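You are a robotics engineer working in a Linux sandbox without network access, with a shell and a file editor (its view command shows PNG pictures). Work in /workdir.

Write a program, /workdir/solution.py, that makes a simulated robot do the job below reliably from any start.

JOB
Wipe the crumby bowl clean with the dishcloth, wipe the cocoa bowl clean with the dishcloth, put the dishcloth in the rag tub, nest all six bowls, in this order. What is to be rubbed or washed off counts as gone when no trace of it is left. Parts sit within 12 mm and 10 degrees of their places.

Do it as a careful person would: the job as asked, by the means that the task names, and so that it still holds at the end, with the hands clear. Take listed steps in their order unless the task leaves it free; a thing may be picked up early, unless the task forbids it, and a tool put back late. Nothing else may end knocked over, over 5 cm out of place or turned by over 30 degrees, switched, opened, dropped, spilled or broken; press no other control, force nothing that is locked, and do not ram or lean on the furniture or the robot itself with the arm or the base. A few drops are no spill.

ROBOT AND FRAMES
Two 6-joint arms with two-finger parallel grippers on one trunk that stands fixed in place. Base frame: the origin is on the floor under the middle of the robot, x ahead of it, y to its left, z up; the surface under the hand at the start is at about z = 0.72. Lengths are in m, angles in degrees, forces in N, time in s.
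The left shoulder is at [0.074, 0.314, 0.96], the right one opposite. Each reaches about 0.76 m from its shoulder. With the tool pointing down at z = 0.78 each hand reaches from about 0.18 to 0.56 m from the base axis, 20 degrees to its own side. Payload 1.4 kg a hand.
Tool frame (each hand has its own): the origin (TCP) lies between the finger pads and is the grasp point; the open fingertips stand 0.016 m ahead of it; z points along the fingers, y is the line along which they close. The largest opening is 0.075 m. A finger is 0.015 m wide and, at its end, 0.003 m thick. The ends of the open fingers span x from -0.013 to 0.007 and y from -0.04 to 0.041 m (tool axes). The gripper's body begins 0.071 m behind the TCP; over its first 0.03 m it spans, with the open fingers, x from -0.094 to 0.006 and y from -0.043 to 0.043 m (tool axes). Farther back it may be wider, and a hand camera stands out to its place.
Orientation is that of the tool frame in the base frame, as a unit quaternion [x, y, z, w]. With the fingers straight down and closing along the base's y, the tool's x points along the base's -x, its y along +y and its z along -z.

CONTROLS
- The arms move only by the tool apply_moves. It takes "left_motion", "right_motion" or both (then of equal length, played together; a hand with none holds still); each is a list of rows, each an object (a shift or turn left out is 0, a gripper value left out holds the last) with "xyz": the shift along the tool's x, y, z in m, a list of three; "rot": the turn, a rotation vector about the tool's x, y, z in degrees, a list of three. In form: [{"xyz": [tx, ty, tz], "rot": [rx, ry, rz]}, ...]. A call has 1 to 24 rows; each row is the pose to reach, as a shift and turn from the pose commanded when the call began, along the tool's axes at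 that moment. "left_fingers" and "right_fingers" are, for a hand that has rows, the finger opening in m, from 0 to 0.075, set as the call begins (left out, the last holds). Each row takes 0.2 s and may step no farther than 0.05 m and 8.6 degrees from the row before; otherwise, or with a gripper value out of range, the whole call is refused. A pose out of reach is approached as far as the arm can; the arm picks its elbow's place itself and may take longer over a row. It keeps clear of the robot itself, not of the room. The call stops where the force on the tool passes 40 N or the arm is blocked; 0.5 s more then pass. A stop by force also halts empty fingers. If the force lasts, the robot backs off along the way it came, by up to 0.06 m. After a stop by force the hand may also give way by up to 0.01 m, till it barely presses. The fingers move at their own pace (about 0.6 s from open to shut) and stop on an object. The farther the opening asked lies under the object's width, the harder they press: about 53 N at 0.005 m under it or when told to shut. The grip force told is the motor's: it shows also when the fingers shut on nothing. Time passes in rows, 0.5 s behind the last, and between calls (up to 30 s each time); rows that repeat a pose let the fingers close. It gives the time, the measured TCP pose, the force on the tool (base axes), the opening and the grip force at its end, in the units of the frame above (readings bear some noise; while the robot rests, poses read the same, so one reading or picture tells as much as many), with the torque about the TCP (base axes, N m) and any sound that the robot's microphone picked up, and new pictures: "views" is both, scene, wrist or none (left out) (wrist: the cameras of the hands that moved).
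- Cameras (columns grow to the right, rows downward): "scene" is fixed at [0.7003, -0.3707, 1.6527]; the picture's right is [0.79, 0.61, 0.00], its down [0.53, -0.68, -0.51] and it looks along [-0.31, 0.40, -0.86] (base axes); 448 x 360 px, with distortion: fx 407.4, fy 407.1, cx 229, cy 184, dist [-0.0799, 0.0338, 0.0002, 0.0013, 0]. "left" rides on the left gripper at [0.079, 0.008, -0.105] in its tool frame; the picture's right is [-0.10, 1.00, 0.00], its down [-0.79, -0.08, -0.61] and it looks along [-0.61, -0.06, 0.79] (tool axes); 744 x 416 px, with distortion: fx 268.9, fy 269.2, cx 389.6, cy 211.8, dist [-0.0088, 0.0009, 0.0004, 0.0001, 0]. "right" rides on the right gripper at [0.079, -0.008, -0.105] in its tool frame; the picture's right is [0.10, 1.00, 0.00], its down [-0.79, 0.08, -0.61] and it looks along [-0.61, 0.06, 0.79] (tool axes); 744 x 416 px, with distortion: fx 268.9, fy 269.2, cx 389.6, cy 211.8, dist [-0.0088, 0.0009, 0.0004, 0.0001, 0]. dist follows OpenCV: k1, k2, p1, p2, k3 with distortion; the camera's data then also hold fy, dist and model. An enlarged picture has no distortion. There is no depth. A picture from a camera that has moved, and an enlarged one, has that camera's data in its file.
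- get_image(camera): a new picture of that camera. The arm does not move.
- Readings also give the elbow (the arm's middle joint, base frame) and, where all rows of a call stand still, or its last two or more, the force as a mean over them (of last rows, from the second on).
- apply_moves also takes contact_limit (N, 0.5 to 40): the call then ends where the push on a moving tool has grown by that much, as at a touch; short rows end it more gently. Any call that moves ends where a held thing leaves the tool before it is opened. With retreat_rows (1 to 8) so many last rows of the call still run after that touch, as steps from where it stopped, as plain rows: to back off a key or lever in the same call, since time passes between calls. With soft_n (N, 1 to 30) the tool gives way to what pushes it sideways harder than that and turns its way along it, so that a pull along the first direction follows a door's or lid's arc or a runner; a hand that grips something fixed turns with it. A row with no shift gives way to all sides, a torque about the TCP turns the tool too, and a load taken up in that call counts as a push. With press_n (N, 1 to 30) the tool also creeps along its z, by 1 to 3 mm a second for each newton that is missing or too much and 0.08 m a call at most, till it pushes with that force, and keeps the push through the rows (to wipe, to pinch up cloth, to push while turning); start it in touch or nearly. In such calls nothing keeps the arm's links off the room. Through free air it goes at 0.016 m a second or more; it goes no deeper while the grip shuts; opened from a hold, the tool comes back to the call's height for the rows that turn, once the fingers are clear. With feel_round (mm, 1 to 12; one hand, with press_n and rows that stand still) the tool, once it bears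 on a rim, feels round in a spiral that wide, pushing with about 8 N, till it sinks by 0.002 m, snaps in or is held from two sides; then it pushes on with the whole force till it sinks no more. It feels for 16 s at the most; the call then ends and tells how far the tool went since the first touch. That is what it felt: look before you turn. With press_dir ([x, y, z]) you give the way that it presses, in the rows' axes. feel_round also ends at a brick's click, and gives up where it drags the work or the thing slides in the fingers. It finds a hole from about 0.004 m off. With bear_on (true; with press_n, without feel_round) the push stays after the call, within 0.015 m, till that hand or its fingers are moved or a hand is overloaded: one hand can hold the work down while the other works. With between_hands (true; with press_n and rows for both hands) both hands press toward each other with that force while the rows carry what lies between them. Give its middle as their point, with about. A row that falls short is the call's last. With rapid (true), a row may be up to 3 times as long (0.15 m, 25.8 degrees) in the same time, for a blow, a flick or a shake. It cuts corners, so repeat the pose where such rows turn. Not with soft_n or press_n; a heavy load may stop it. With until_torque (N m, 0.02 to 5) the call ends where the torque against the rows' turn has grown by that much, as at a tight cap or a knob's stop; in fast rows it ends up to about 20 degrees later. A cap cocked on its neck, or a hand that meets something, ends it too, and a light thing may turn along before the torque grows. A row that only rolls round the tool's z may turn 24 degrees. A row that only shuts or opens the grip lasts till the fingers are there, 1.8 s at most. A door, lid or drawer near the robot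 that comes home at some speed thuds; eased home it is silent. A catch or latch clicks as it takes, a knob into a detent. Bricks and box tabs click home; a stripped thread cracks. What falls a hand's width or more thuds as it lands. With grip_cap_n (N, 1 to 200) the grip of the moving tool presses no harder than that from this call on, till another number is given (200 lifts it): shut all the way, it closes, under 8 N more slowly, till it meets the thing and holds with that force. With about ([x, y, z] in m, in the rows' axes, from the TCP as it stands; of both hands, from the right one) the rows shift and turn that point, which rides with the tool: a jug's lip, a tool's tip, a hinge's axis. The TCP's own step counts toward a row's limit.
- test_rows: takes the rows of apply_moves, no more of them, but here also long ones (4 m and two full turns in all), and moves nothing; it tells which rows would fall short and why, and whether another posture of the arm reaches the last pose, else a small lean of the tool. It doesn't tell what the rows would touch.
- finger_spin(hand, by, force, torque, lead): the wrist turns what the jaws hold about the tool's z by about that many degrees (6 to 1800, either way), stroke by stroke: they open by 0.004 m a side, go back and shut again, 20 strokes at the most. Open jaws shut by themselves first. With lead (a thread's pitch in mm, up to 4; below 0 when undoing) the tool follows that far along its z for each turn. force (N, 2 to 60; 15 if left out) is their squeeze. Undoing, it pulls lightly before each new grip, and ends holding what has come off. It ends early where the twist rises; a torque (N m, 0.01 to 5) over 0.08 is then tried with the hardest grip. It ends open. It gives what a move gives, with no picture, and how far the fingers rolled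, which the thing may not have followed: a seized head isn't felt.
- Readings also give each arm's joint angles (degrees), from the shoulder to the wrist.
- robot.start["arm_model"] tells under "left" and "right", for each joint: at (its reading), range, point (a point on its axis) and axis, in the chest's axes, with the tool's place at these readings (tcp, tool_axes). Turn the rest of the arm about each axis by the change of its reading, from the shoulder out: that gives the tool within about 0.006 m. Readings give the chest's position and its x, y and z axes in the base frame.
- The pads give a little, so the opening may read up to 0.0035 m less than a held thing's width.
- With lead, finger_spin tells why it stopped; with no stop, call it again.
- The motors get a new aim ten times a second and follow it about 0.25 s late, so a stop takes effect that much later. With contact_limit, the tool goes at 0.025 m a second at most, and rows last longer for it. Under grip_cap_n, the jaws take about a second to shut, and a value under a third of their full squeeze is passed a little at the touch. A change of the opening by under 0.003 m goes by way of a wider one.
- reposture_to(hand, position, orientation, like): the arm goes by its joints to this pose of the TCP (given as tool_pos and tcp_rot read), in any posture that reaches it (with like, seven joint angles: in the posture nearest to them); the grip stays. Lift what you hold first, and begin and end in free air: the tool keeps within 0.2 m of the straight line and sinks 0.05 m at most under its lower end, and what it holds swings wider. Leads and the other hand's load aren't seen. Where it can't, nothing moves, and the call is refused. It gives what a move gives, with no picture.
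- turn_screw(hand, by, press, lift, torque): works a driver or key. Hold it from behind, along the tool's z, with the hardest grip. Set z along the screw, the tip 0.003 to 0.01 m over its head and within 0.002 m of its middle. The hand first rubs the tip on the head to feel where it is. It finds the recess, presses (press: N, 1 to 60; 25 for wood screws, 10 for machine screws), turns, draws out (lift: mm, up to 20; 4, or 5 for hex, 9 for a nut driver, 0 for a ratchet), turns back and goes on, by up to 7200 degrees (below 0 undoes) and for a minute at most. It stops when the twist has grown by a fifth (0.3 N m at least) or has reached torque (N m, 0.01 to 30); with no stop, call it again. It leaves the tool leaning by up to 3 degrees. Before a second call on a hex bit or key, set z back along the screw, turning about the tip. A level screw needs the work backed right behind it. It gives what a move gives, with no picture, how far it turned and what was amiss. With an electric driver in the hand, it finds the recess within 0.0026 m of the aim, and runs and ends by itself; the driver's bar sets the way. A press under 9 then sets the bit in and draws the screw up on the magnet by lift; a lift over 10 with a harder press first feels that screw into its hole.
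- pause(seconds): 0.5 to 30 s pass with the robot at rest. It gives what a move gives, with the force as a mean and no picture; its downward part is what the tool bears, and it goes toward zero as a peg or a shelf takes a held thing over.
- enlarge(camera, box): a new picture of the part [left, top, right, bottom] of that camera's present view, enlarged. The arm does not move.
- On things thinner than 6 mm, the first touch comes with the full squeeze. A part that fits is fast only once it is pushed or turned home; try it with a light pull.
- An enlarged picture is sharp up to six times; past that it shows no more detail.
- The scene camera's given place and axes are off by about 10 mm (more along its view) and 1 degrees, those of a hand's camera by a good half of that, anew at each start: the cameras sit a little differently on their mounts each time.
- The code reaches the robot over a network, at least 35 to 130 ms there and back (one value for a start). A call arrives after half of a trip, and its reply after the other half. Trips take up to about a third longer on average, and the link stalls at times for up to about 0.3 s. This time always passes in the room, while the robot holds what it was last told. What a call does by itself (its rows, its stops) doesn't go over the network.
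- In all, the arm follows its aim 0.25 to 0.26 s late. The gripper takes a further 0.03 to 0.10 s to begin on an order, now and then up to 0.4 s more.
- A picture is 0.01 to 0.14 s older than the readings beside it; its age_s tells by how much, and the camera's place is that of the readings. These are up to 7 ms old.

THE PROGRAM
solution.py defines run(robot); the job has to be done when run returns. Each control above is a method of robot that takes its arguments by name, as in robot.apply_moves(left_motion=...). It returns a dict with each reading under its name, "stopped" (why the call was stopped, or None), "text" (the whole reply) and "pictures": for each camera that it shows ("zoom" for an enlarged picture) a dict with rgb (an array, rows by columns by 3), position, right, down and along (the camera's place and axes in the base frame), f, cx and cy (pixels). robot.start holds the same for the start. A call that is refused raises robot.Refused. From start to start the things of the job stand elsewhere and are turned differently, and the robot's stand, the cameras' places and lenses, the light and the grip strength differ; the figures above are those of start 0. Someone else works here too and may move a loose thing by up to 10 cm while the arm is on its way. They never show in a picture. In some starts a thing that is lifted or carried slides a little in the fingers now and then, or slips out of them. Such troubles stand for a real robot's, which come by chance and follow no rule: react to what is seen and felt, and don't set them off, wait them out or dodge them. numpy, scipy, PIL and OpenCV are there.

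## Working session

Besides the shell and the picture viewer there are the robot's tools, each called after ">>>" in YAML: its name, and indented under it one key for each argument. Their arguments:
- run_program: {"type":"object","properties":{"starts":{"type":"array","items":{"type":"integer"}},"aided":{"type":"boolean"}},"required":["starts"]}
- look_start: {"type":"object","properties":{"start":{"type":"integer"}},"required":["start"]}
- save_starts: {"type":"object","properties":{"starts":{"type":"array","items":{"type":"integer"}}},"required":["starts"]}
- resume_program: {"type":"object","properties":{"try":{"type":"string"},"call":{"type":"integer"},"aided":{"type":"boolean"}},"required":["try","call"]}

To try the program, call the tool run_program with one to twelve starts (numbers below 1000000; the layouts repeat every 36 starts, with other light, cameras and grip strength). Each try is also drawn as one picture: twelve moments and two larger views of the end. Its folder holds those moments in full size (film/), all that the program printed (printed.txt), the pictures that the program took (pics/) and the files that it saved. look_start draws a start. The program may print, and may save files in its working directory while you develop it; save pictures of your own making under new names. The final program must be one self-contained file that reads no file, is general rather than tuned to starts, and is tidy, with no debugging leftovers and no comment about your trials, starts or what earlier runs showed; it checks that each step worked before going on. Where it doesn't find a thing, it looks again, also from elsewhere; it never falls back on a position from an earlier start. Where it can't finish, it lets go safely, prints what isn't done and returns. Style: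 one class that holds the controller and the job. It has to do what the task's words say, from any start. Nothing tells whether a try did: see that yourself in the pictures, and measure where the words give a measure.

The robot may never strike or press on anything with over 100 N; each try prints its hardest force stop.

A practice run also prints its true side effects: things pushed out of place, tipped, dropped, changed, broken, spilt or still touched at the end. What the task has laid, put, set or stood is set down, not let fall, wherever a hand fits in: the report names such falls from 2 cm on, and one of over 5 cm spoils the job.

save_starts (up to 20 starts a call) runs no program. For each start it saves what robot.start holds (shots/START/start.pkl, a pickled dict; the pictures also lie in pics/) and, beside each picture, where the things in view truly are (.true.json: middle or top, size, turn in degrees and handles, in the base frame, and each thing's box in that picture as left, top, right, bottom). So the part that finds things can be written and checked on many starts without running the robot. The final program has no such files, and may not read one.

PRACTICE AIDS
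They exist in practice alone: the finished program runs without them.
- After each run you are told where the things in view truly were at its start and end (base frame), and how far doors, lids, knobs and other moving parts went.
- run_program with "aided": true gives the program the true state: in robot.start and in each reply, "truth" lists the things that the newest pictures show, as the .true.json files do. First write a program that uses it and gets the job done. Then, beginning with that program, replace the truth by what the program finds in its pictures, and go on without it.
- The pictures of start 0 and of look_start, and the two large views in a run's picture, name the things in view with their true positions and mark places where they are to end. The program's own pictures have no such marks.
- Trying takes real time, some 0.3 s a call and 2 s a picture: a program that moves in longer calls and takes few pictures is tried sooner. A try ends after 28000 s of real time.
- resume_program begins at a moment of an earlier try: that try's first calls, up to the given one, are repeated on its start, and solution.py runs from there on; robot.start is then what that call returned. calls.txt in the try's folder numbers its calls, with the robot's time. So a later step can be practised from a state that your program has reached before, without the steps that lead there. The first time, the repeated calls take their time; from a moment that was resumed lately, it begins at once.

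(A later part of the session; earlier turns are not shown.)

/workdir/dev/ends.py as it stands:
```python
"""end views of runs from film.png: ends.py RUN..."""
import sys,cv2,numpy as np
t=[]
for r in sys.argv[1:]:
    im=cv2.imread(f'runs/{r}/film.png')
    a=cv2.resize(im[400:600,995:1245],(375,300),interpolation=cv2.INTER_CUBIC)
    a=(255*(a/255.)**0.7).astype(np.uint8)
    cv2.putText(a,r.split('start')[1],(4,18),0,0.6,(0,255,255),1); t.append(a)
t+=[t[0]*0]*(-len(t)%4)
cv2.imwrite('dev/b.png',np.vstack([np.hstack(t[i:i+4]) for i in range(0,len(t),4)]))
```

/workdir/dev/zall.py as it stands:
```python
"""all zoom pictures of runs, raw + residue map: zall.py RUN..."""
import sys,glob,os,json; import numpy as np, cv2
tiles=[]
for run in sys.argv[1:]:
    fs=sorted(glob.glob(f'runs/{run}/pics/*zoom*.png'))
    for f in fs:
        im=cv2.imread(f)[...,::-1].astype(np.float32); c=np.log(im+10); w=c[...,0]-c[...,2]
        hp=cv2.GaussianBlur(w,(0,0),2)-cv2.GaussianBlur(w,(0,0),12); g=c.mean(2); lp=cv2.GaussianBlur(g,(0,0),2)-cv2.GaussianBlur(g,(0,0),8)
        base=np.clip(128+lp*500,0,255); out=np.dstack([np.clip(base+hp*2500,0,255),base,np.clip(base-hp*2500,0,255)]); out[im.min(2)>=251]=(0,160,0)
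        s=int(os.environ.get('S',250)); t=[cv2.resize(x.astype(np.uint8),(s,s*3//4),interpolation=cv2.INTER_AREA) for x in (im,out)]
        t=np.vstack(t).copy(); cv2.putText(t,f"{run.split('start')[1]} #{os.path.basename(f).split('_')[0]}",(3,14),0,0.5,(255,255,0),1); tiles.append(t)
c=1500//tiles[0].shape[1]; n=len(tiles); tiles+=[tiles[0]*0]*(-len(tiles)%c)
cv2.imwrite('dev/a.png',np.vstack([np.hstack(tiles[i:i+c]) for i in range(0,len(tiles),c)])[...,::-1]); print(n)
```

View /workdir/dev/a.png

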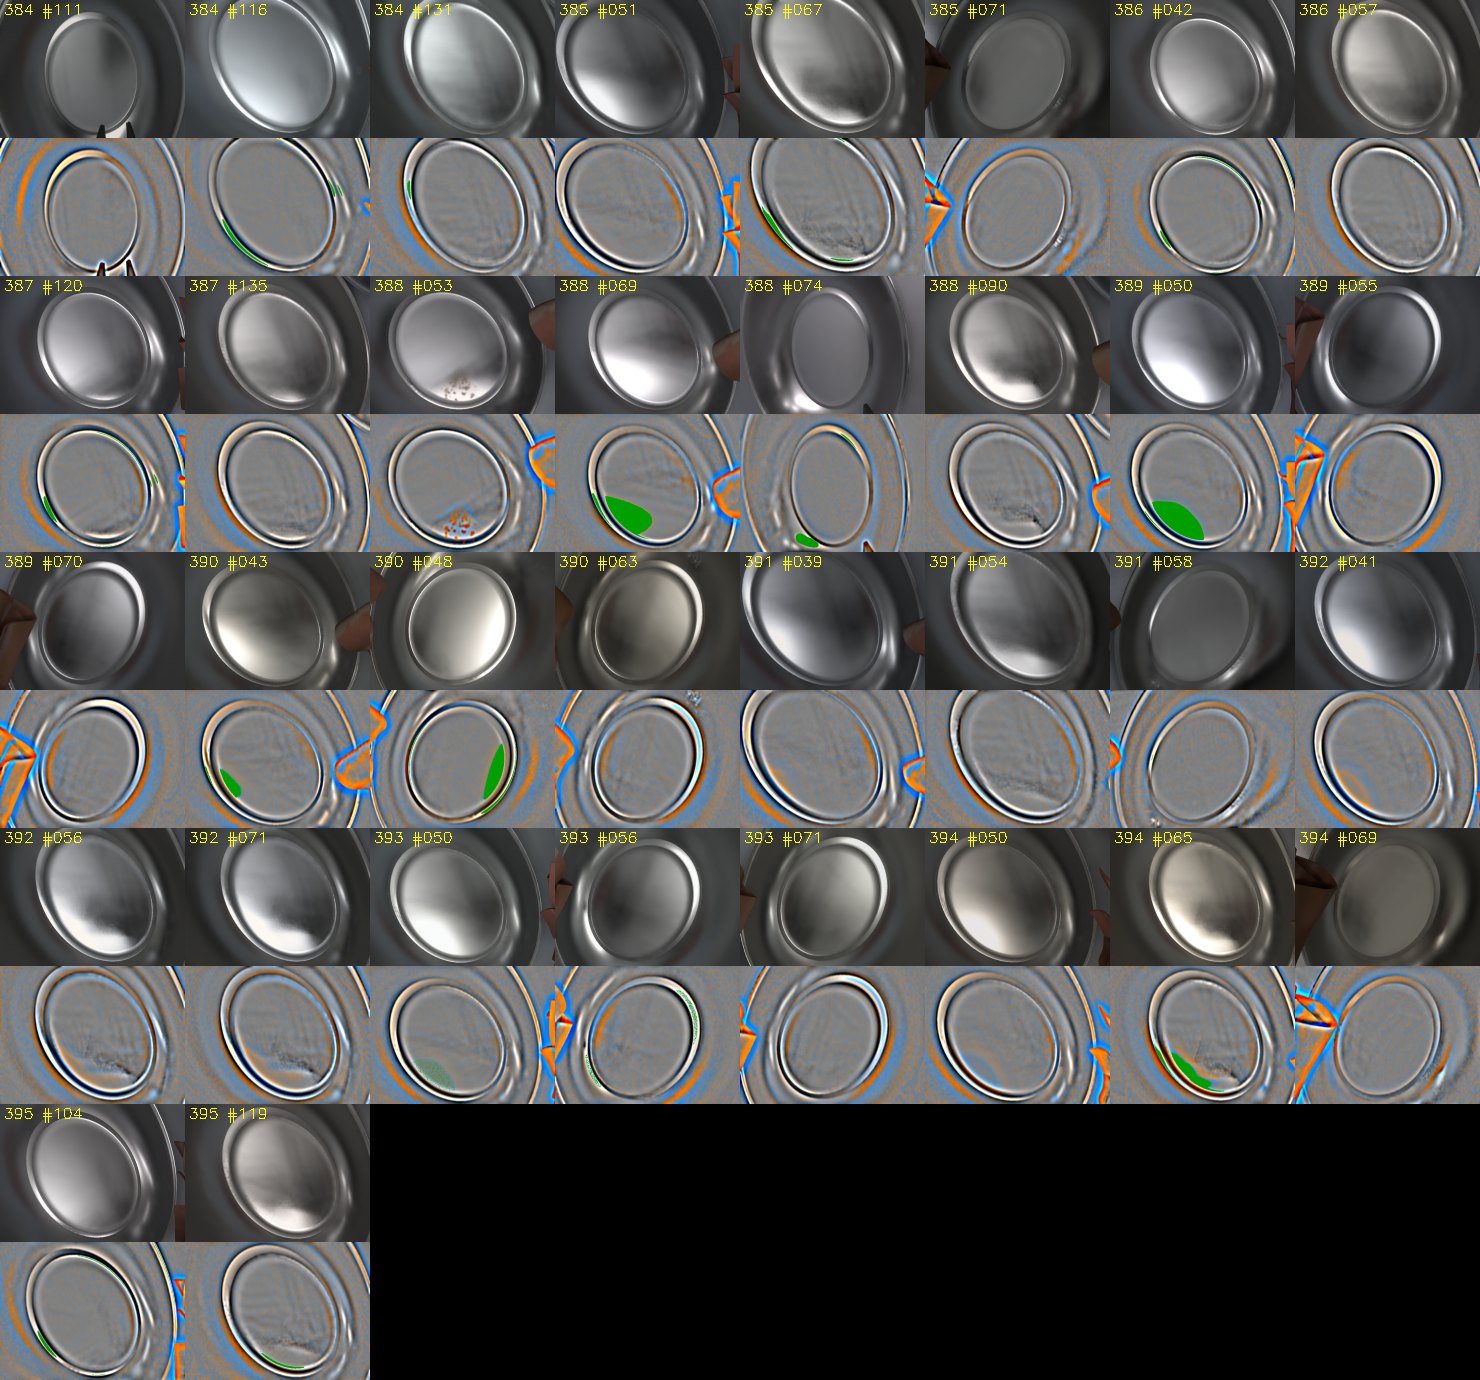

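View /workdir/dev/b.png

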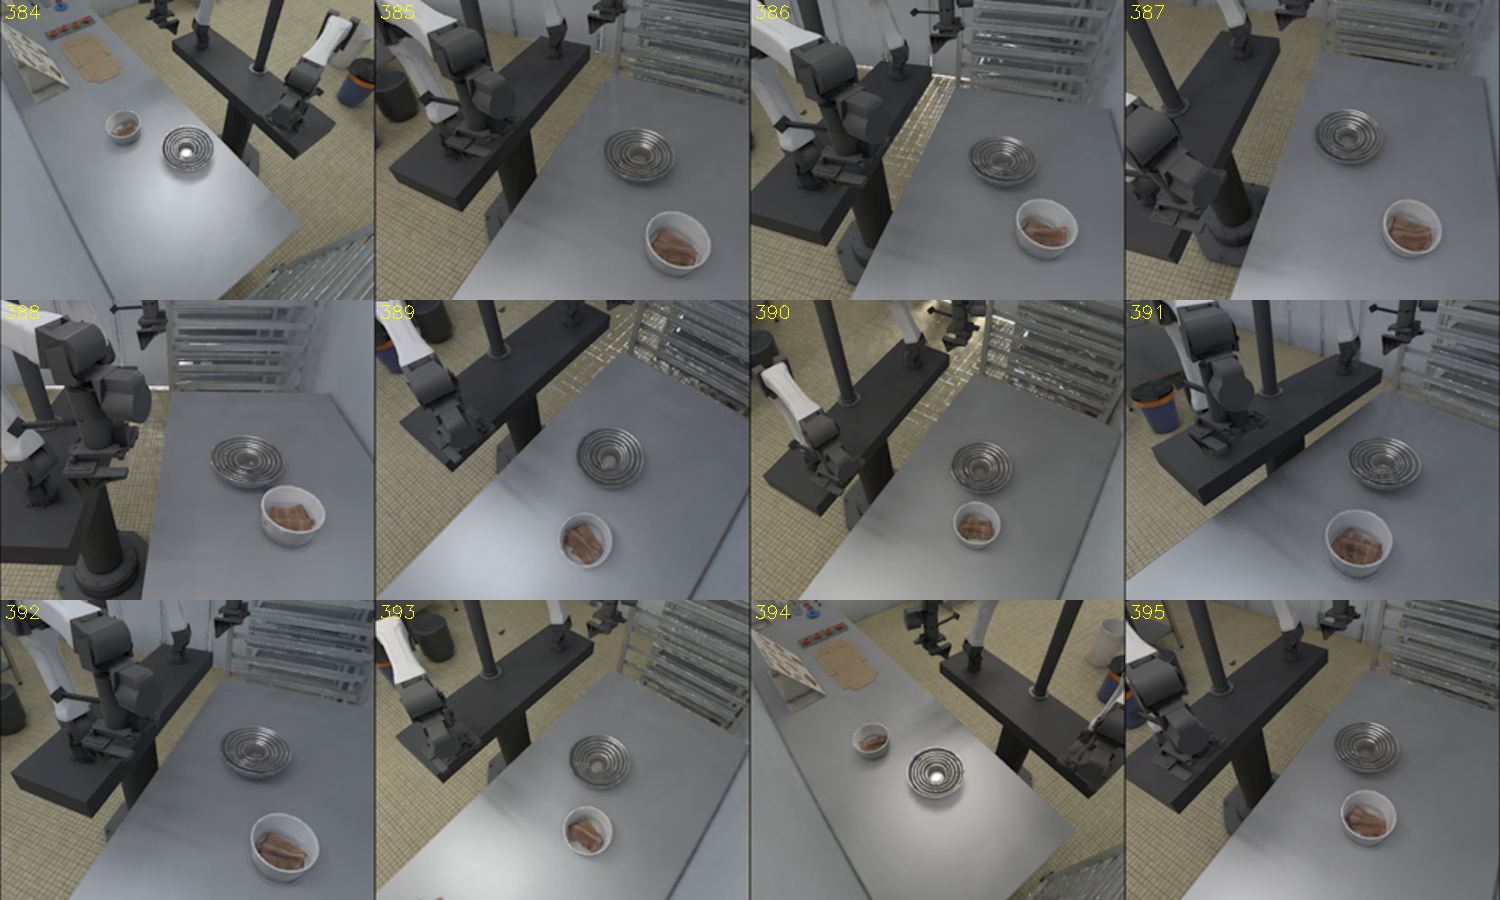

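```bash
cd /workdir && python - <<'E'
import glob,cv2,numpy as np
fs=sorted(glob.glob('runs/051_start388/pics/*.png')); fs=[f for f in fs if 90<=int(f.split('/')[-1][:3])<=150]
print([f.split('/')[-1] for f in fs])
z=cv2.imread(fs[0]); ims=[cv2.resize(z,(480,360))]
for f in fs[1:9]:
    im=cv2.imread(f); im=(255*(im/255)**.7).astype(np.uint8)[0:300,190:590]; im=cv2.resize(im,(480,360)); cv2.putText(im,f.split('/')[-1],(5,20),0,.6,(0,255,255)); ims.append(im)
cv2.imwrite('dev/a.png',np.vstack([np.hstack([ims[0],ims[4],ims[5]]),np.hstack(ims[6:9])]))
E
```

```text
['090_zoom.png', '093_right.png', '095_right.png', '101_right.png', '104_right.png', '106_right.png', '110_right.png', '115_right.png', '117_right.png', '119_right.png', '121_right.png', '132_right.png', '135_left.png', '137_left.png', '142_left.png', '146_left.png', '149_left.png']
```

View /workdir/dev/a.png

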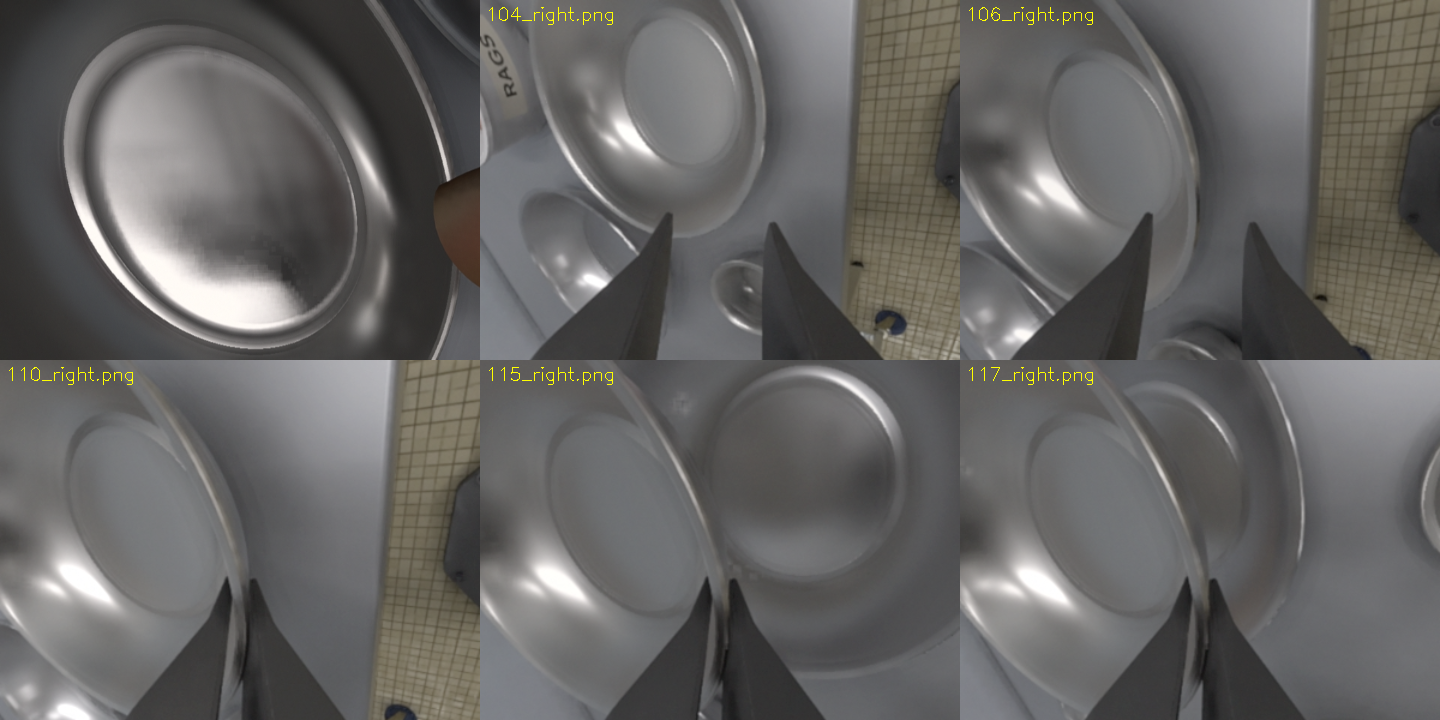

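>>> run_program:
  starts: [396,397,398,399,400,401,402,403,404,405,406,407]

```text
start 396: the program ran to its end; ended at 281 s after 208 calls; force stops 0; side effects: none; picture: runs/052_start396/film.png
truly, at the start (base frame, m): dishcloth middle [0.315, -0.248, 0.725]; crumby bowl middle [0.463, 0.14, 0.75], turned -90.0 degrees; cocoa bowl middle [0.32, -0.067, 0.747], turned -93.0 degrees; rag tub top [0.597, -0.177, 0.724], turned -101.0 degrees; prep bowl middle [0.33, 0.384, 0.745], turned -85.0 degrees; prep bowl middle [0.529, 0.393, 0.743], turned -55.0 degrees; prep bowl middle [0.281, 0.559, 0.74], turned 157.0 degrees; prep bowl middle [0.293, 0.167, 0.738], turned -86.0 degrees; rag tub middle [0.597, -0.177, 0.758], turned -101.0 degrees
truly, at the end (base frame, m): dishcloth middle [0.598, -0.179, 0.738]; crumby bowl middle [0.463, 0.14, 0.75], turned -90.0 degrees; cocoa bowl middle [0.464, 0.145, 0.749], turned -96.0 degrees; rag tub top [0.597, -0.177, 0.724], turned -101.0 degrees; prep bowl middle [0.464, 0.141, 0.749], turned -101.0 degrees; prep bowl middle [0.466, 0.14, 0.749], turned -51.0 degrees; prep bowl middle [0.467, 0.143, 0.749], turned 97.0 degrees; prep bowl middle [0.467, 0.141, 0.749], turned -81.0 degrees; pastry box lid flap middle [0.42, -0.541, 0.721], turned to 0.0 degrees (shut 90.0, open 0.0); pastry box left lid wing middle [0.329, -0.634, 0.721], turned to 0.0 degrees (shut 90.0, open 0.0); pastry box lid middle [0.42, -0.636, 0.721], turned to 0.0 degrees (shut 90.0, open 0.0)
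truly, parts that move: pastry box lid flap turns from 90 (shut) to 0 (open) degrees: 0 at the start, 0 to 0 on the way, 0 at the end; pastry box lid turns from 90 (shut) to 0 (open) degrees: 0 at the start, 0 to 0 on the way, 0 at the end; pastry box left lid wing turns from 90 (shut) to 0 (open) degrees: 0 at the start, 0 to 0 on the way, 0 at the end; pastry box right lid wing turns from 90 (shut) to 0 (open) degrees: 0 at the start, 0 to 0 on the way, 0 at the end
All steps are done.

start 397: the program ran to its end; ended at 319 s after 234 calls; force stops 0; side effects: none; picture: runs/052_start397/film.png
truly, at the start (base frame, m): dishcloth middle [0.415, -0.398, 0.725]; crumby bowl middle [0.563, -0.01, 0.75], turned -90.0 degrees; cocoa bowl middle [0.423, -0.229, 0.747], turned -86.0 degrees; rag tub top [0.745, -0.249, 0.724], turned -127.0 degrees; prep bowl middle [0.398, 0.196, 0.745], turned -93.0 degrees; prep bowl middle [0.603, 0.244, 0.743], turned 166.0 degrees; prep bowl middle [0.388, 0.411, 0.74], turned 35.0 degrees; prep bowl middle [0.367, -0.025, 0.738], turned -70.0 degrees
truly, at the end (base frame, m): dishcloth middle [0.748, -0.244, 0.735]; crumby bowl middle [0.565, -0.034, 0.75], turned -61.0 degrees; cocoa bowl middle [0.562, -0.034, 0.749], turned -85.0 degrees; rag tub top [0.745, -0.249, 0.724], turned -127.0 degrees; prep bowl middle [0.562, -0.036, 0.749], turned -113.0 degrees; prep bowl middle [0.559, -0.033, 0.749], turned 143.0 degrees; prep bowl middle [0.561, -0.03, 0.749], turned -10.0 degrees; prep bowl middle [0.566, -0.029, 0.749], turned -89.0 degrees
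truly, parts that move: pastry box lid flap turns from 90 (shut) to 0 (open) degrees: 0 at the start, 0 to 0 on the way, 0 at the end; pastry box lid turns from 90 (shut) to 0 (open) degrees: 0 at the start, 0 to 0 on the way, 0 at the end; pastry box left lid wing turns from 90 (shut) to 0 (open) degrees: 0 at the start, 0 to 0 on the way, 0 at the end; pastry box right lid wing turns from 90 (shut) to 0 (open) degrees: 0 at the start, 0 to 0 on the way, 0 at the end
All steps are done.

start 398: the program ran to its end; ended at 409 s after 282 calls; force stops 0; side effects: none; picture: runs/052_start398/film.png
truly, at the start (base frame, m): dishcloth middle [0.415, -0.398, 0.725]; crumby bowl middle [0.563, -0.01, 0.75], turned -90.0 degrees; cocoa bowl middle [0.421, -0.231, 0.747], turned -93.0 degrees; rag tub top [0.736, -0.295, 0.724], turned -72.0 degrees; prep bowl middle [0.445, 0.186, 0.745], turned -93.0 degrees; prep bowl middle [0.8, 0.214, 0.743], turned -128.0 degrees; prep bowl middle [0.442, 0.38, 0.74], turned -35.0 degrees; prep bowl middle [0.379, 0.024, 0.738], turned -81.0 degrees
truly, at the end (base frame, m): dishcloth middle [0.736, -0.291, 0.736]; crumby bowl middle [0.571, -0.024, 0.75], turned -55.0 degrees; cocoa bowl middle [0.565, -0.024, 0.749], turned -45.0 degrees; rag tub top [0.736, -0.295, 0.724], turned -72.0 degrees; prep bowl middle [0.567, -0.027, 0.749], turned -114.0 degrees; prep bowl middle [0.564, -0.028, 0.749], turned -129.0 degrees; prep bowl middle [0.564, -0.029, 0.749], turned -107.0 degrees; prep bowl middle [0.565, -0.024, 0.749], turned -86.0 degrees
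truly, parts that move: pastry box lid flap turns from 90 (shut) to 0 (open) degrees: 0 at the start, 0 to 0 on the way, 0 at the end; pastry box left lid wing turns from 90 (shut) to 0 (open) degrees: 0 at the start, 0 to 0 on the way, 0 at the end; pastry box lid turns from 90 (shut) to 0 (open) degrees: 0 at the start, 0 to 0 on the way, 0 at the end; pastry box right lid wing turns from 90 (shut) to 0 (open) degrees: 0 at the start, 0 to 0 on the way, 0 at the end
All steps are done.

start 399: the program ran to its end; ended at 291 s after 214 calls; force stops 0; side effects: none; picture: runs/052_start399/film.png
truly, at the start (base frame, m): dishcloth middle [0.365, -0.398, 0.725]; crumby bowl middle [0.513, -0.01, 0.75], turned -90.0 degrees; cocoa bowl middle [0.367, -0.231, 0.747], turned -87.0 degrees; rag tub top [0.645, -0.308, 0.724], turned -117.0 degrees; prep bowl middle [0.38, 0.186, 0.745], turned -91.0 degrees; prep bowl middle [0.56, 0.25, 0.743], turned 97.0 degrees; prep bowl middle [0.35, 0.376, 0.74], turned -39.0 degrees; prep bowl middle [0.337, 0.002, 0.738], turned -89.0 degrees; rag tub middle [0.645, -0.308, 0.758], turned -117.0 degrees
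truly, at the end (base frame, m): dishcloth middle [0.648, -0.304, 0.735]; crumby bowl middle [0.503, -0.041, 0.75], turned -90.0 degrees; cocoa bowl middle [0.504, -0.039, 0.749], turned -91.0 degrees; rag tub top [0.645, -0.308, 0.724], turned -117.0 degrees; prep bowl middle [0.499, -0.038, 0.749], turned -117.0 degrees; prep bowl middle [0.503, -0.04, 0.749], turned 80.0 degrees; prep bowl middle [0.506, -0.044, 0.749], turned -117.0 degrees; prep bowl middle [0.51, -0.041, 0.749], turned -92.0 degrees
truly, parts that move: pastry box lid flap turns from 90 (shut) to 0 (open) degrees: 0 at the start, 0 to 0 on the way, 0 at the end; pastry box lid turns from 90 (shut) to 0 (open) degrees: 0 at the start, 0 to 0 on the way, 0 at the end; pastry box left lid wing turns from 90 (shut) to 0 (open) degrees: 0 at the start, 0 to 0 on the way, 0 at the end; pastry box right lid wing turns from 90 (shut) to 0 (open) degrees: 0 at the start, 0 to 0 on the way, 0 at the end
All steps are done.

start 400: the program ran to its end; ended at 313 s after 221 calls; force stops 0; side effects: none; picture: runs/052_start400/film.png
truly, at the start (base frame, m): dishcloth middle [0.365, -0.298, 0.725]; crumby bowl middle [0.513, 0.09, 0.75], turned -90.0 degrees; cocoa bowl middle [0.37, -0.112, 0.747], turned -90.0 degrees; rag tub top [0.612, -0.201, 0.724], turned -82.0 degrees; prep bowl middle [0.37, 0.28, 0.745], turned -90.0 degrees; prep bowl middle [0.69, 0.321, 0.743], turned 24.0 degrees; prep bowl middle [0.343, 0.469, 0.74], turned -154.0 degrees; prep bowl middle [0.329, 0.049, 0.738], turned -98.0 degrees; rag tub middle [0.612, -0.201, 0.758], turned -82.0 degrees
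truly, at the end (base frame, m): dishcloth middle [0.613, -0.199, 0.737]; crumby bowl middle [0.521, 0.081, 0.75], turned -68.0 degrees; cocoa bowl middle [0.523, 0.083, 0.749], turned -97.0 degrees; rag tub top [0.612, -0.201, 0.724], turned -82.0 degrees; prep bowl middle [0.521, 0.08, 0.749], turned -91.0 degrees; prep bowl middle [0.521, 0.075, 0.749], turned 22.0 degrees; prep bowl middle [0.518, 0.079, 0.749], turned 171.0 degrees; prep bowl middle [0.518, 0.083, 0.749], turned -103.0 degrees; pastry box lid flap middle [0.47, -0.591, 0.721], turned to 0.0 degrees (shut 90.0, open 0.0); pastry box left lid wing middle [0.379, -0.684, 0.721], turned to 0.0 degrees (shut 90.0, open 0.0)
truly, parts that move: pastry box lid flap turns from 90 (shut) to 0 (open) degrees: 0 at the start, 0 to 0 on the way, 0 at the end; pastry box left lid wing turns from 90 (shut) to 0 (open) degrees: 0 at the start, 0 to 0 on the way, 0 at the end; pastry box lid turns from 90 (shut) to 0 (open) degrees: 0 at the start, 0 to 0 on the way, 0 at the end; pastry box right lid wing turns from 90 (shut) to 0 (open) degrees: 0 at the start, 0 to 0 on the way, 0 at the end
All steps are done.

start 401: the program ran to its end; ended at 304 s after 210 calls; force stops 0; side effects: none; picture: runs/052_start401/film.png
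truly, at the start (base frame, m): dishcloth middle [0.315, -0.298, 0.725]; crumby bowl middle [0.463, 0.09, 0.75], turned -90.0 degrees; cocoa bowl middle [0.332, -0.11, 0.747], turned -90.0 degrees; rag tub top [0.532, -0.199, 0.724], turned -105.0 degrees; prep bowl middle [0.318, 0.326, 0.745], turned -74.0 degrees; prep bowl middle [0.515, 0.347, 0.743], turned 177.0 degrees; prep bowl middle [0.37, 0.507, 0.74], turned -101.0 degrees; prep bowl middle [0.294, 0.092, 0.738], turned -90.0 degrees; rag tub middle [0.532, -0.199, 0.758], turned -105.0 degrees
truly, at the end (base frame, m): dishcloth middle [0.533, -0.199, 0.737]; crumby bowl middle [0.463, 0.09, 0.75], turned -90.0 degrees; cocoa bowl middle [0.462, 0.094, 0.749], turned -89.0 degrees; rag tub top [0.532, -0.199, 0.724], turned -105.0 degrees; prep bowl middle [0.462, 0.095, 0.749], turned -102.0 degrees; prep bowl middle [0.464, 0.094, 0.749], turned -177.0 degrees; prep bowl middle [0.468, 0.095, 0.749], turned -170.0 degrees; prep bowl middle [0.464, 0.095, 0.749], turned 106.0 degrees; pastry box lid flap middle [0.42, -0.591, 0.721], turned to 0.0 degrees (shut 90.0, open 0.0); rag tub middle [0.532, -0.199, 0.758], turned -105.0 degrees; pastry box left lid wing middle [0.329, -0.684, 0.721], turned to 0.0 degrees (shut 90.0, open 0.0)
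truly, parts that move: pastry box lid flap turns from 90 (shut) to 0 (open) degrees: 0 at the start, 0 to 0 on the way, 0 at the end; pastry box left lid wing turns from 90 (shut) to 0 (open) degrees: 0 at the start, 0 to 0 on the way, 0 at the end; pastry box lid turns from 90 (shut) to 0 (open) degrees: 0 at the start, 0 to 0 on the way, 0 at the end; pastry box right lid wing turns from 90 (shut) to 0 (open) degrees: 0 at the start, 0 to 0 on the way, 0 at the end
All steps are done.

start 402: the program ran to its end; ended at 287 s after 203 calls; force stops 0; side effects: none; picture: runs/052_start402/film.png
truly, at the start (base frame, m): dishcloth middle [0.365, -0.348, 0.725]; crumby bowl middle [0.513, 0.04, 0.75], turned -90.0 degrees; cocoa bowl middle [0.372, -0.183, 0.747], turned -85.0 degrees; rag tub top [0.65, -0.193, 0.724], turned -102.0 degrees; prep bowl middle [0.382, 0.239, 0.745], turned -87.0 degrees; prep bowl middle [0.651, 0.276, 0.743], turned 54.0 degrees; prep bowl middle [0.329, 0.443, 0.74], turned -16.0 degrees; prep bowl middle [0.318, -0.008, 0.738], turned -94.0 degrees; rag tub middle [0.65, -0.193, 0.758], turned -102.0 degrees
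truly, at the end (base frame, m): dishcloth middle [0.648, -0.188, 0.737]; crumby bowl middle [0.515, 0.039, 0.75], turned -87.0 degrees; cocoa bowl middle [0.511, 0.043, 0.749], turned -87.0 degrees; rag tub top [0.65, -0.193, 0.724], turned -102.0 degrees; prep bowl middle [0.514, 0.042, 0.749], turned -90.0 degrees; prep bowl middle [0.516, 0.04, 0.749], turned 52.0 degrees; prep bowl middle [0.517, 0.043, 0.749], turned -74.0 degrees; prep bowl middle [0.514, 0.039, 0.749], turned -91.0 degrees
truly, parts that move: pastry box lid flap turns from 90 (shut) to 0 (open) degrees: 0 at the start, 0 to 0 on the way, 0 at the end; pastry box left lid wing turns from 90 (shut) to 0 (open) degrees: 0 at the start, 0 to 0 on the way, 0 at the end; pastry box lid turns from 90 (shut) to 0 (open) degrees: 0 at the start, 0 to 0 on the way, 0 at the end; pastry box right lid wing turns from 90 (shut) to 0 (open) degrees: 0 at the start, 0 to 0 on the way, 0 at the end
All steps are done.

start 403: the program ran to its end; ended at 378 s after 273 calls; force stops 0; side effects: none; picture: runs/052_start403/film.png
truly, at the start (base frame, m): dishcloth middle [0.415, -0.248, 0.725]; crumby bowl middle [0.563, 0.14, 0.75], turned -90.0 degrees; cocoa bowl middle [0.415, -0.072, 0.747], turned -90.0 degrees; rag tub top [0.683, -0.105, 0.724], turned -103.0 degrees; prep bowl middle [0.398, 0.334, 0.745], turned -90.0 degrees; prep bowl middle [0.663, 0.432, 0.743], turned 167.0 degrees; prep bowl middle [0.476, 0.531, 0.74], turned 166.0 degrees; prep bowl middle [0.38, 0.087, 0.738], turned -92.0 degrees; rag tub middle [0.683, -0.105, 0.758], turned -103.0 degrees
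truly, at the end (base frame, m): dishcloth middle [0.689, -0.101, 0.737]; crumby bowl middle [0.437, 0.156, 0.75], turned -82.0 degrees; cocoa bowl middle [0.44, 0.16, 0.749], turned -86.0 degrees; rag tub top [0.683, -0.105, 0.724], turned -103.0 degrees; prep bowl middle [0.441, 0.155, 0.749], turned -107.0 degrees; prep bowl middle [0.441, 0.159, 0.749], turned 153.0 degrees; prep bowl middle [0.441, 0.16, 0.749], turned 124.0 degrees; prep bowl middle [0.444, 0.157, 0.749], turned -79.0 degrees; pastry box left lid wing middle [0.429, -0.634, 0.721], turned to 0.0 degrees (shut 90.0, open 0.0); pastry box lid flap middle [0.52, -0.541, 0.721], turned to 0.0 degrees (shut 90.0, open 0.0)
truly, parts that move: pastry box lid flap turns from 90 (shut) to 0 (open) degrees: 0 at the start, 0 to 0 on the way, 0 at the end; pastry box left lid wing turns from 90 (shut) to 0 (open) degrees: 0 at the start, 0 to 0 on the way, 0 at the end; pastry box lid turns from 90 (shut) to 0 (open) degrees: 0 at the start, 0 to 0 on the way, 0 at the end; pastry box right lid wing turns from 90 (shut) to 0 (open) degrees: 0 at the start, 0 to 0 on the way, 0 at the end
All steps are done.

start 404: the program ran to its end; ended at 369 s after 280 calls; force stops 0; side effects: none; picture: runs/052_start404/film.png
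truly, at the start (base frame, m): dishcloth middle [0.415, -0.298, 0.725]; crumby bowl middle [0.563, 0.09, 0.75], turned -90.0 degrees; cocoa bowl middle [0.416, -0.116, 0.747], turned -90.0 degrees; rag tub top [0.705, -0.187, 0.724], turned -86.0 degrees; prep bowl middle [0.466, 0.294, 0.745], turned -94.0 degrees; prep bowl middle [0.794, 0.249, 0.743], turned 47.0 degrees; prep bowl middle [0.466, 0.464, 0.74], turned 18.0 degrees; prep bowl middle [0.391, 0.064, 0.738], turned -84.0 degrees
truly, at the end (base frame, m): dishcloth middle [0.71, -0.192, 0.735]; crumby bowl middle [0.505, 0.096, 0.75], turned -67.0 degrees; cocoa bowl middle [0.506, 0.1, 0.749], turned -91.0 degrees; rag tub top [0.705, -0.187, 0.724], turned -86.0 degrees; prep bowl middle [0.506, 0.098, 0.749], turned -106.0 degrees; prep bowl middle [0.506, 0.094, 0.749], turned 46.0 degrees; prep bowl middle [0.508, 0.096, 0.749], turned -2.0 degrees; prep bowl middle [0.51, 0.096, 0.749], turned -83.0 degrees
truly, parts that move: pastry box lid flap turns from 90 (shut) to 0 (open) degrees: 0 at the start, 0 to 0 on the way, 0 at the end; pastry box left lid wing turns from 90 (shut) to 0 (open) degrees: 0 at the start, 0 to 0 on the way, 0 at the end; pastry box lid turns from 90 (shut) to 0 (open) degrees: 0 at the start, 0 to 0 on the way, 0 at the end; pastry box right lid wing turns from 90 (shut) to 0 (open) degrees: 0 at the start, 0 to 0 on the way, 0 at the end
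All steps are done.

start 405: the program ran to its end; ended at 296 s after 217 calls; force stops 0; side effects: none; picture: runs/052_start405/film.png
truly, at the start (base frame, m): dishcloth middle [0.415, -0.398, 0.725]; crumby bowl middle [0.563, -0.01, 0.75], turned -90.0 degrees; cocoa bowl middle [0.429, -0.219, 0.747], turned -91.0 degrees; rag tub top [0.71, -0.314, 0.724], turned -85.0 degrees; prep bowl middle [0.419, 0.203, 0.745], turned -100.0 degrees; prep bowl middle [0.652, 0.218, 0.743], turned 5.0 degrees; prep bowl middle [0.478, 0.397, 0.74], turned 115.0 degrees; prep bowl middle [0.372, 0.021, 0.738], turned -85.0 degrees; empty tray trolley middle [0.6, 0.82, 0.937], turned 0.0 degrees
truly, at the end (base frame, m): dishcloth middle [0.718, -0.313, 0.739]; crumby bowl middle [0.567, -0.029, 0.75], turned -57.0 degrees; cocoa bowl middle [0.567, -0.025, 0.749], turned -93.0 degrees; rag tub top [0.71, -0.314, 0.724], turned -85.0 degrees; prep bowl middle [0.564, -0.029, 0.749], turned -98.0 degrees; prep bowl middle [0.561, -0.032, 0.749], turned -11.0 degrees; prep bowl middle [0.566, -0.032, 0.749], turned 57.0 degrees; prep bowl middle [0.569, -0.028, 0.749], turned -101.0 degrees
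truly, parts that move: pastry box lid flap turns from 90 (shut) to 0 (open) degrees: 0 at the start, 0 to 0 on the way, 0 at the end; pastry box lid turns from 90 (shut) to 0 (open) degrees: 0 at the start, 0 to 0 on the way, 0 at the end; pastry box right lid wing turns from 90 (shut) to 0 (open) degrees: 0 at the start, 0 to 0 on the way, 0 at the end
All steps are done.

start 406: the program ran to its end; ended at 246 s after 193 calls; force stops 0; side effects: none; picture: runs/052_start406/film.png
truly, at the start (base frame, m): dishcloth middle [0.265, -0.348, 0.725]; crumby bowl middle [0.413, 0.04, 0.75], turned -90.0 degrees; cocoa bowl middle [0.275, -0.171, 0.747], turned -91.0 degrees; rag tub top [0.488, -0.174, 0.724], turned -92.0 degrees; prep bowl middle [0.245, 0.251, 0.745], turned -91.0 degrees; prep bowl middle [0.539, 0.369, 0.743], turned -71.0 degrees; prep bowl middle [0.277, 0.472, 0.74], turned -134.0 degrees; prep bowl middle [0.207, 0.041, 0.738], turned -85.0 degrees; rag tub middle [0.488, -0.174, 0.758], turned -92.0 degrees
truly, at the end (base frame, m): dishcloth middle [0.486, -0.17, 0.736]; crumby bowl middle [0.433, 0.03, 0.75], turned -78.0 degrees; cocoa bowl middle [0.436, 0.032, 0.749], turned -152.0 degrees; rag tub top [0.488, -0.174, 0.724], turned -92.0 degrees; prep bowl middle [0.434, 0.028, 0.749], turned -76.0 degrees; prep bowl middle [0.436, 0.027, 0.749], turned -119.0 degrees; prep bowl middle [0.436, 0.03, 0.749], turned 139.0 degrees; prep bowl middle [0.434, 0.028, 0.749], turned -10.0 degrees; rag tub middle [0.488, -0.174, 0.758], turned -92.0 degrees; pastry box lid flap middle [0.37, -0.641, 0.721], turned to 0.0 degrees (shut 90.0, open 0.0)
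truly, parts that move: pastry box lid flap turns from 90 (shut) to 0 (open) degrees: 0 at the start, 0 to 0 on the way, 0 at the end; pastry box lid turns from 90 (shut) to 0 (open) degrees: 0 at the start, 0 to 0 on the way, 0 at the end; pastry box right lid wing turns from 90 (shut) to 0 (open) degrees: 0 at the start, 0 to 0 on the way, 0 at the end; pastry box left lid wing turns from 90 (shut) to 0 (open) degrees: 0 at the start, 0 to 0 on the way, 0 at the end
All steps are done.

start 407: the program ran to its end; ended at 324 s after 227 calls; force stops 0; side effects: none; picture: runs/052_start407/film.png
truly, at the start (base frame, m): dishcloth middle [0.315, -0.398, 0.725]; crumby bowl middle [0.463, -0.01, 0.75], turned -90.0 degrees; cocoa bowl middle [0.327, -0.219, 0.747], turned -92.0 degrees; rag tub top [0.569, -0.31, 0.724], turned -84.0 degrees; prep bowl middle [0.316, 0.186, 0.745], turned -94.0 degrees; prep bowl middle [0.549, 0.194, 0.743], turned -173.0 degrees; prep bowl middle [0.329, 0.375, 0.74], turned -50.0 degrees; prep bowl middle [0.288, -0.02, 0.738], turned -89.0 degrees; rag tub middle [0.569, -0.31, 0.758], turned -84.0 degrees
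truly, at the end (base frame, m): dishcloth middle [0.566, -0.306, 0.736]; crumby bowl middle [0.495, -0.036, 0.75], turned -83.0 degrees; cocoa bowl middle [0.497, -0.032, 0.749], turned -91.0 degrees; rag tub top [0.569, -0.31, 0.724], turned -84.0 degrees; prep bowl middle [0.494, -0.034, 0.749], turned -93.0 degrees; prep bowl middle [0.493, -0.039, 0.749], turned 159.0 degrees; prep bowl middle [0.491, -0.041, 0.749], turned -128.0 degrees; prep bowl middle [0.493, -0.04, 0.749], turned -103.0 degrees; rag tub middle [0.569, -0.31, 0.758], turned -84.0 degrees
truly, parts that move: pastry box lid flap turns from 90 (shut) to 0 (open) degrees: 0 at the start, 0 to 0 on the way, 0 at the end; pastry box left lid wing turns from 90 (shut) to 0 (open) degrees: 0 at the start, 0 to 0 on the way, 0 at the end; pastry box lid turns from 90 (shut) to 0 (open) degrees: 0 at the start, 0 to 0 on the way, 0 at the end; pastry box right lid wing turns from 90 (shut) to 0 (open) degrees: 0 at the start, 0 to 0 on the way, 0 at the end
All steps are done.
```

```bash
cd /workdir; export OMP_NUM_THREADS=1; S=185 python dev/zall.py $(ls runs | grep ^052_); python dev/ends.py $(ls runs | grep ^052_)
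```

```text
35
```

View /workdir/dev/a.png

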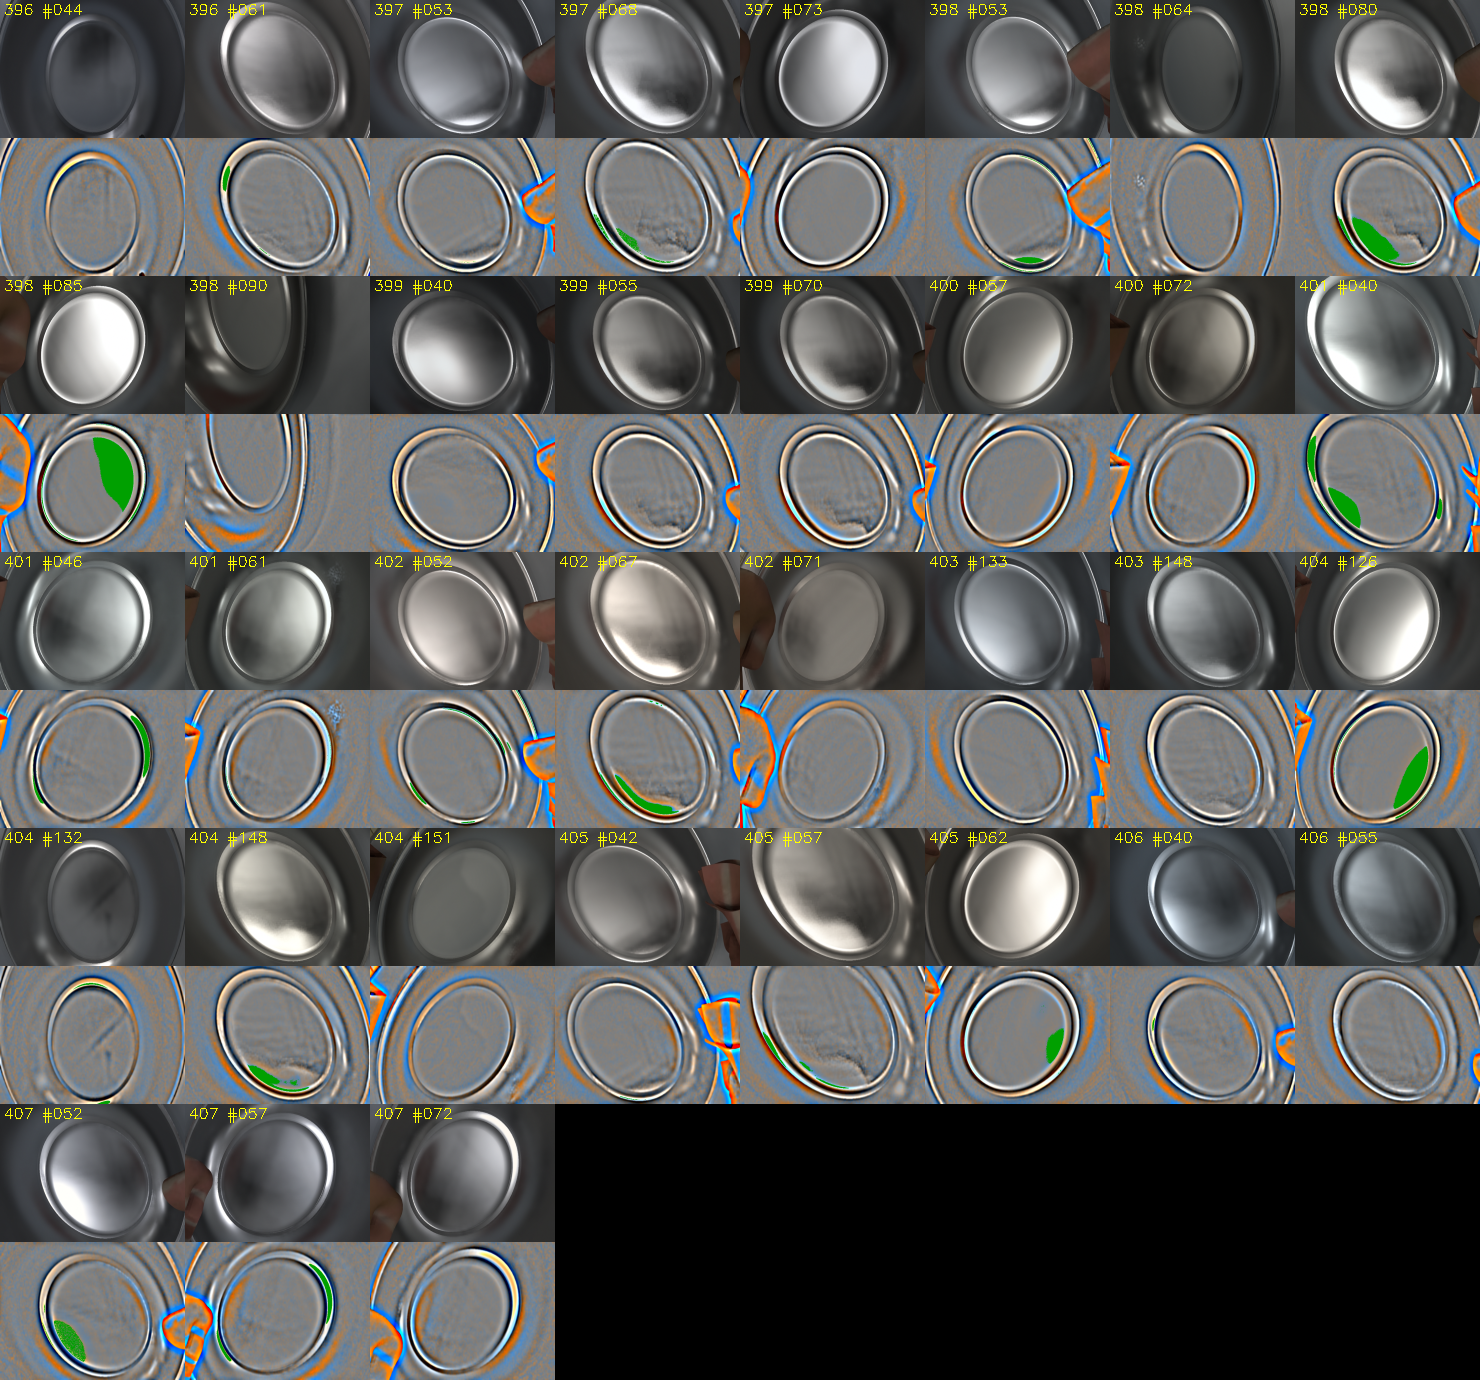

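View /workdir/dev/b.png

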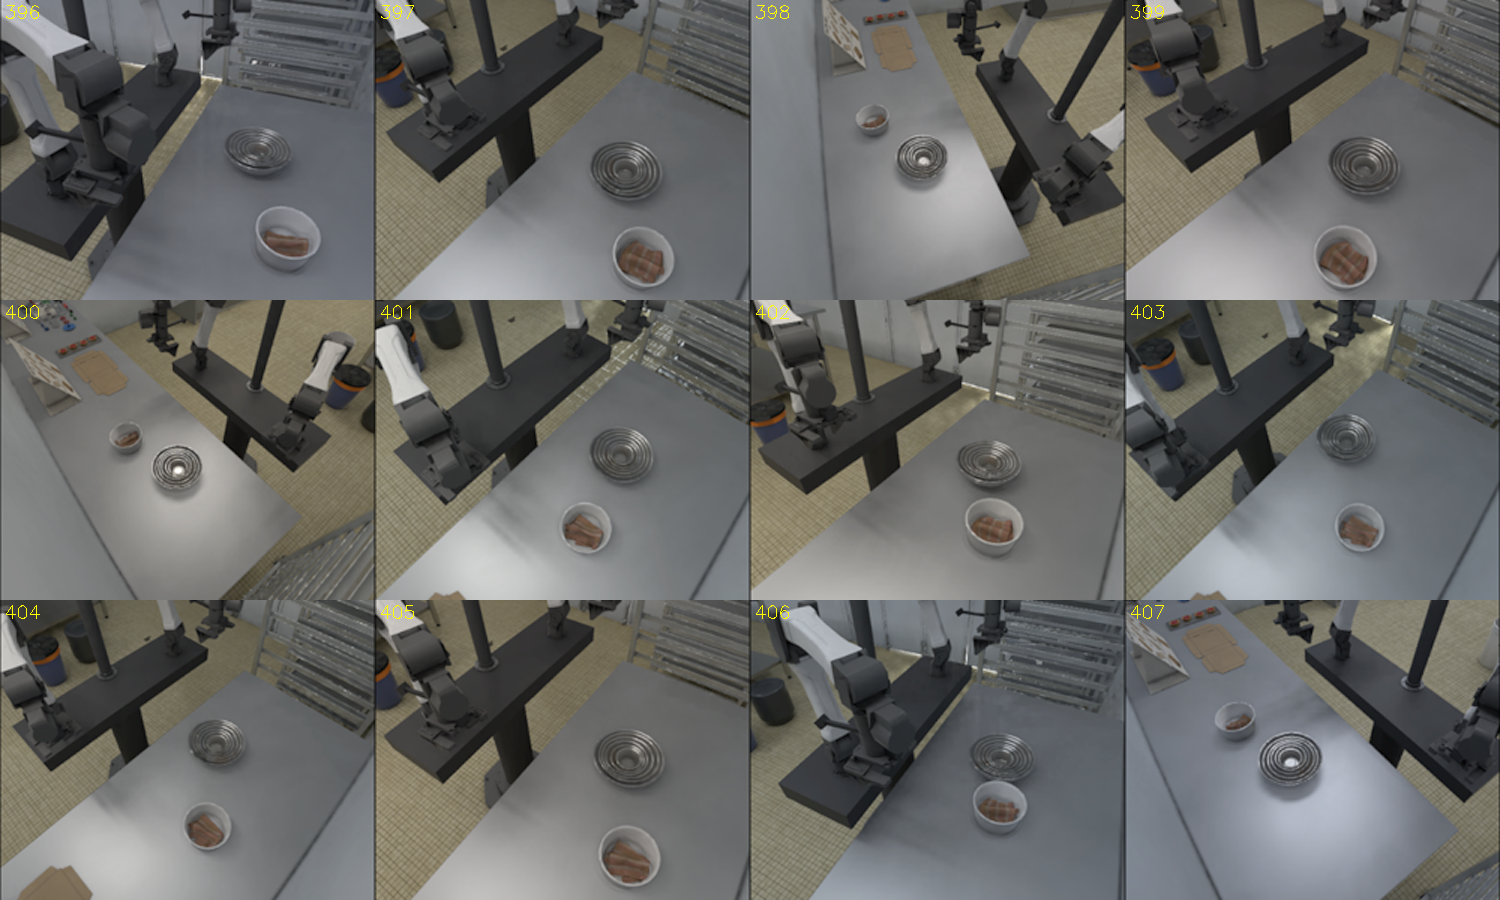

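```bash
cd /workdir && cat runs/05[012]_*/calls.txt | awk '{$1=$2=$3=""; print}' | sort | uniq -c; cat runs/*_start333/calls.txt | awk '{$1=$2=$3=""; print}' | sort | uniq -c; cmp solution.py dev/solution_v14.py && cmp solution.py runs/052_start407/solution.py && echo same; python - <<'E'
import glob,cv2,numpy as np
def tile(f,w=186):
    im=cv2.imread(f); im=(255*(im/255)**.7).astype(np.uint8)[0:330,150:630]; im=cv2.resize(im,(w,int(w*330/480)),interpolation=cv2.INTER_AREA); cv2.putText(im,f.split('/')[1][-3:]+':'+f.split('/')[-1][:5],(3,12),0,.4,(0,255,255)); return im
def pics(r,a,b): return [f for f in sorted(glob.glob(f'runs/{r}/pics/*.png')) if a<=int(f.split('/')[-1][:3])<=b and 'zoom' not in f]
fs=pics('052_start398',100,999)+pics('052_start399',82,92)
T=[tile(f) for f in fs]; T+= [T[0]*0]*(-len(T)%8); print(len(fs))
cv2.imwrite('dev/a.png',np.vstack([np.hstack(T[i:i+8]) for i in range(0,len(T),8)]))
E
```

```text
   5683    apply_moves
    105    enlarge
   2347    get_image
    484    apply_moves
      7    enlarge
    270    get_image
same
58
```

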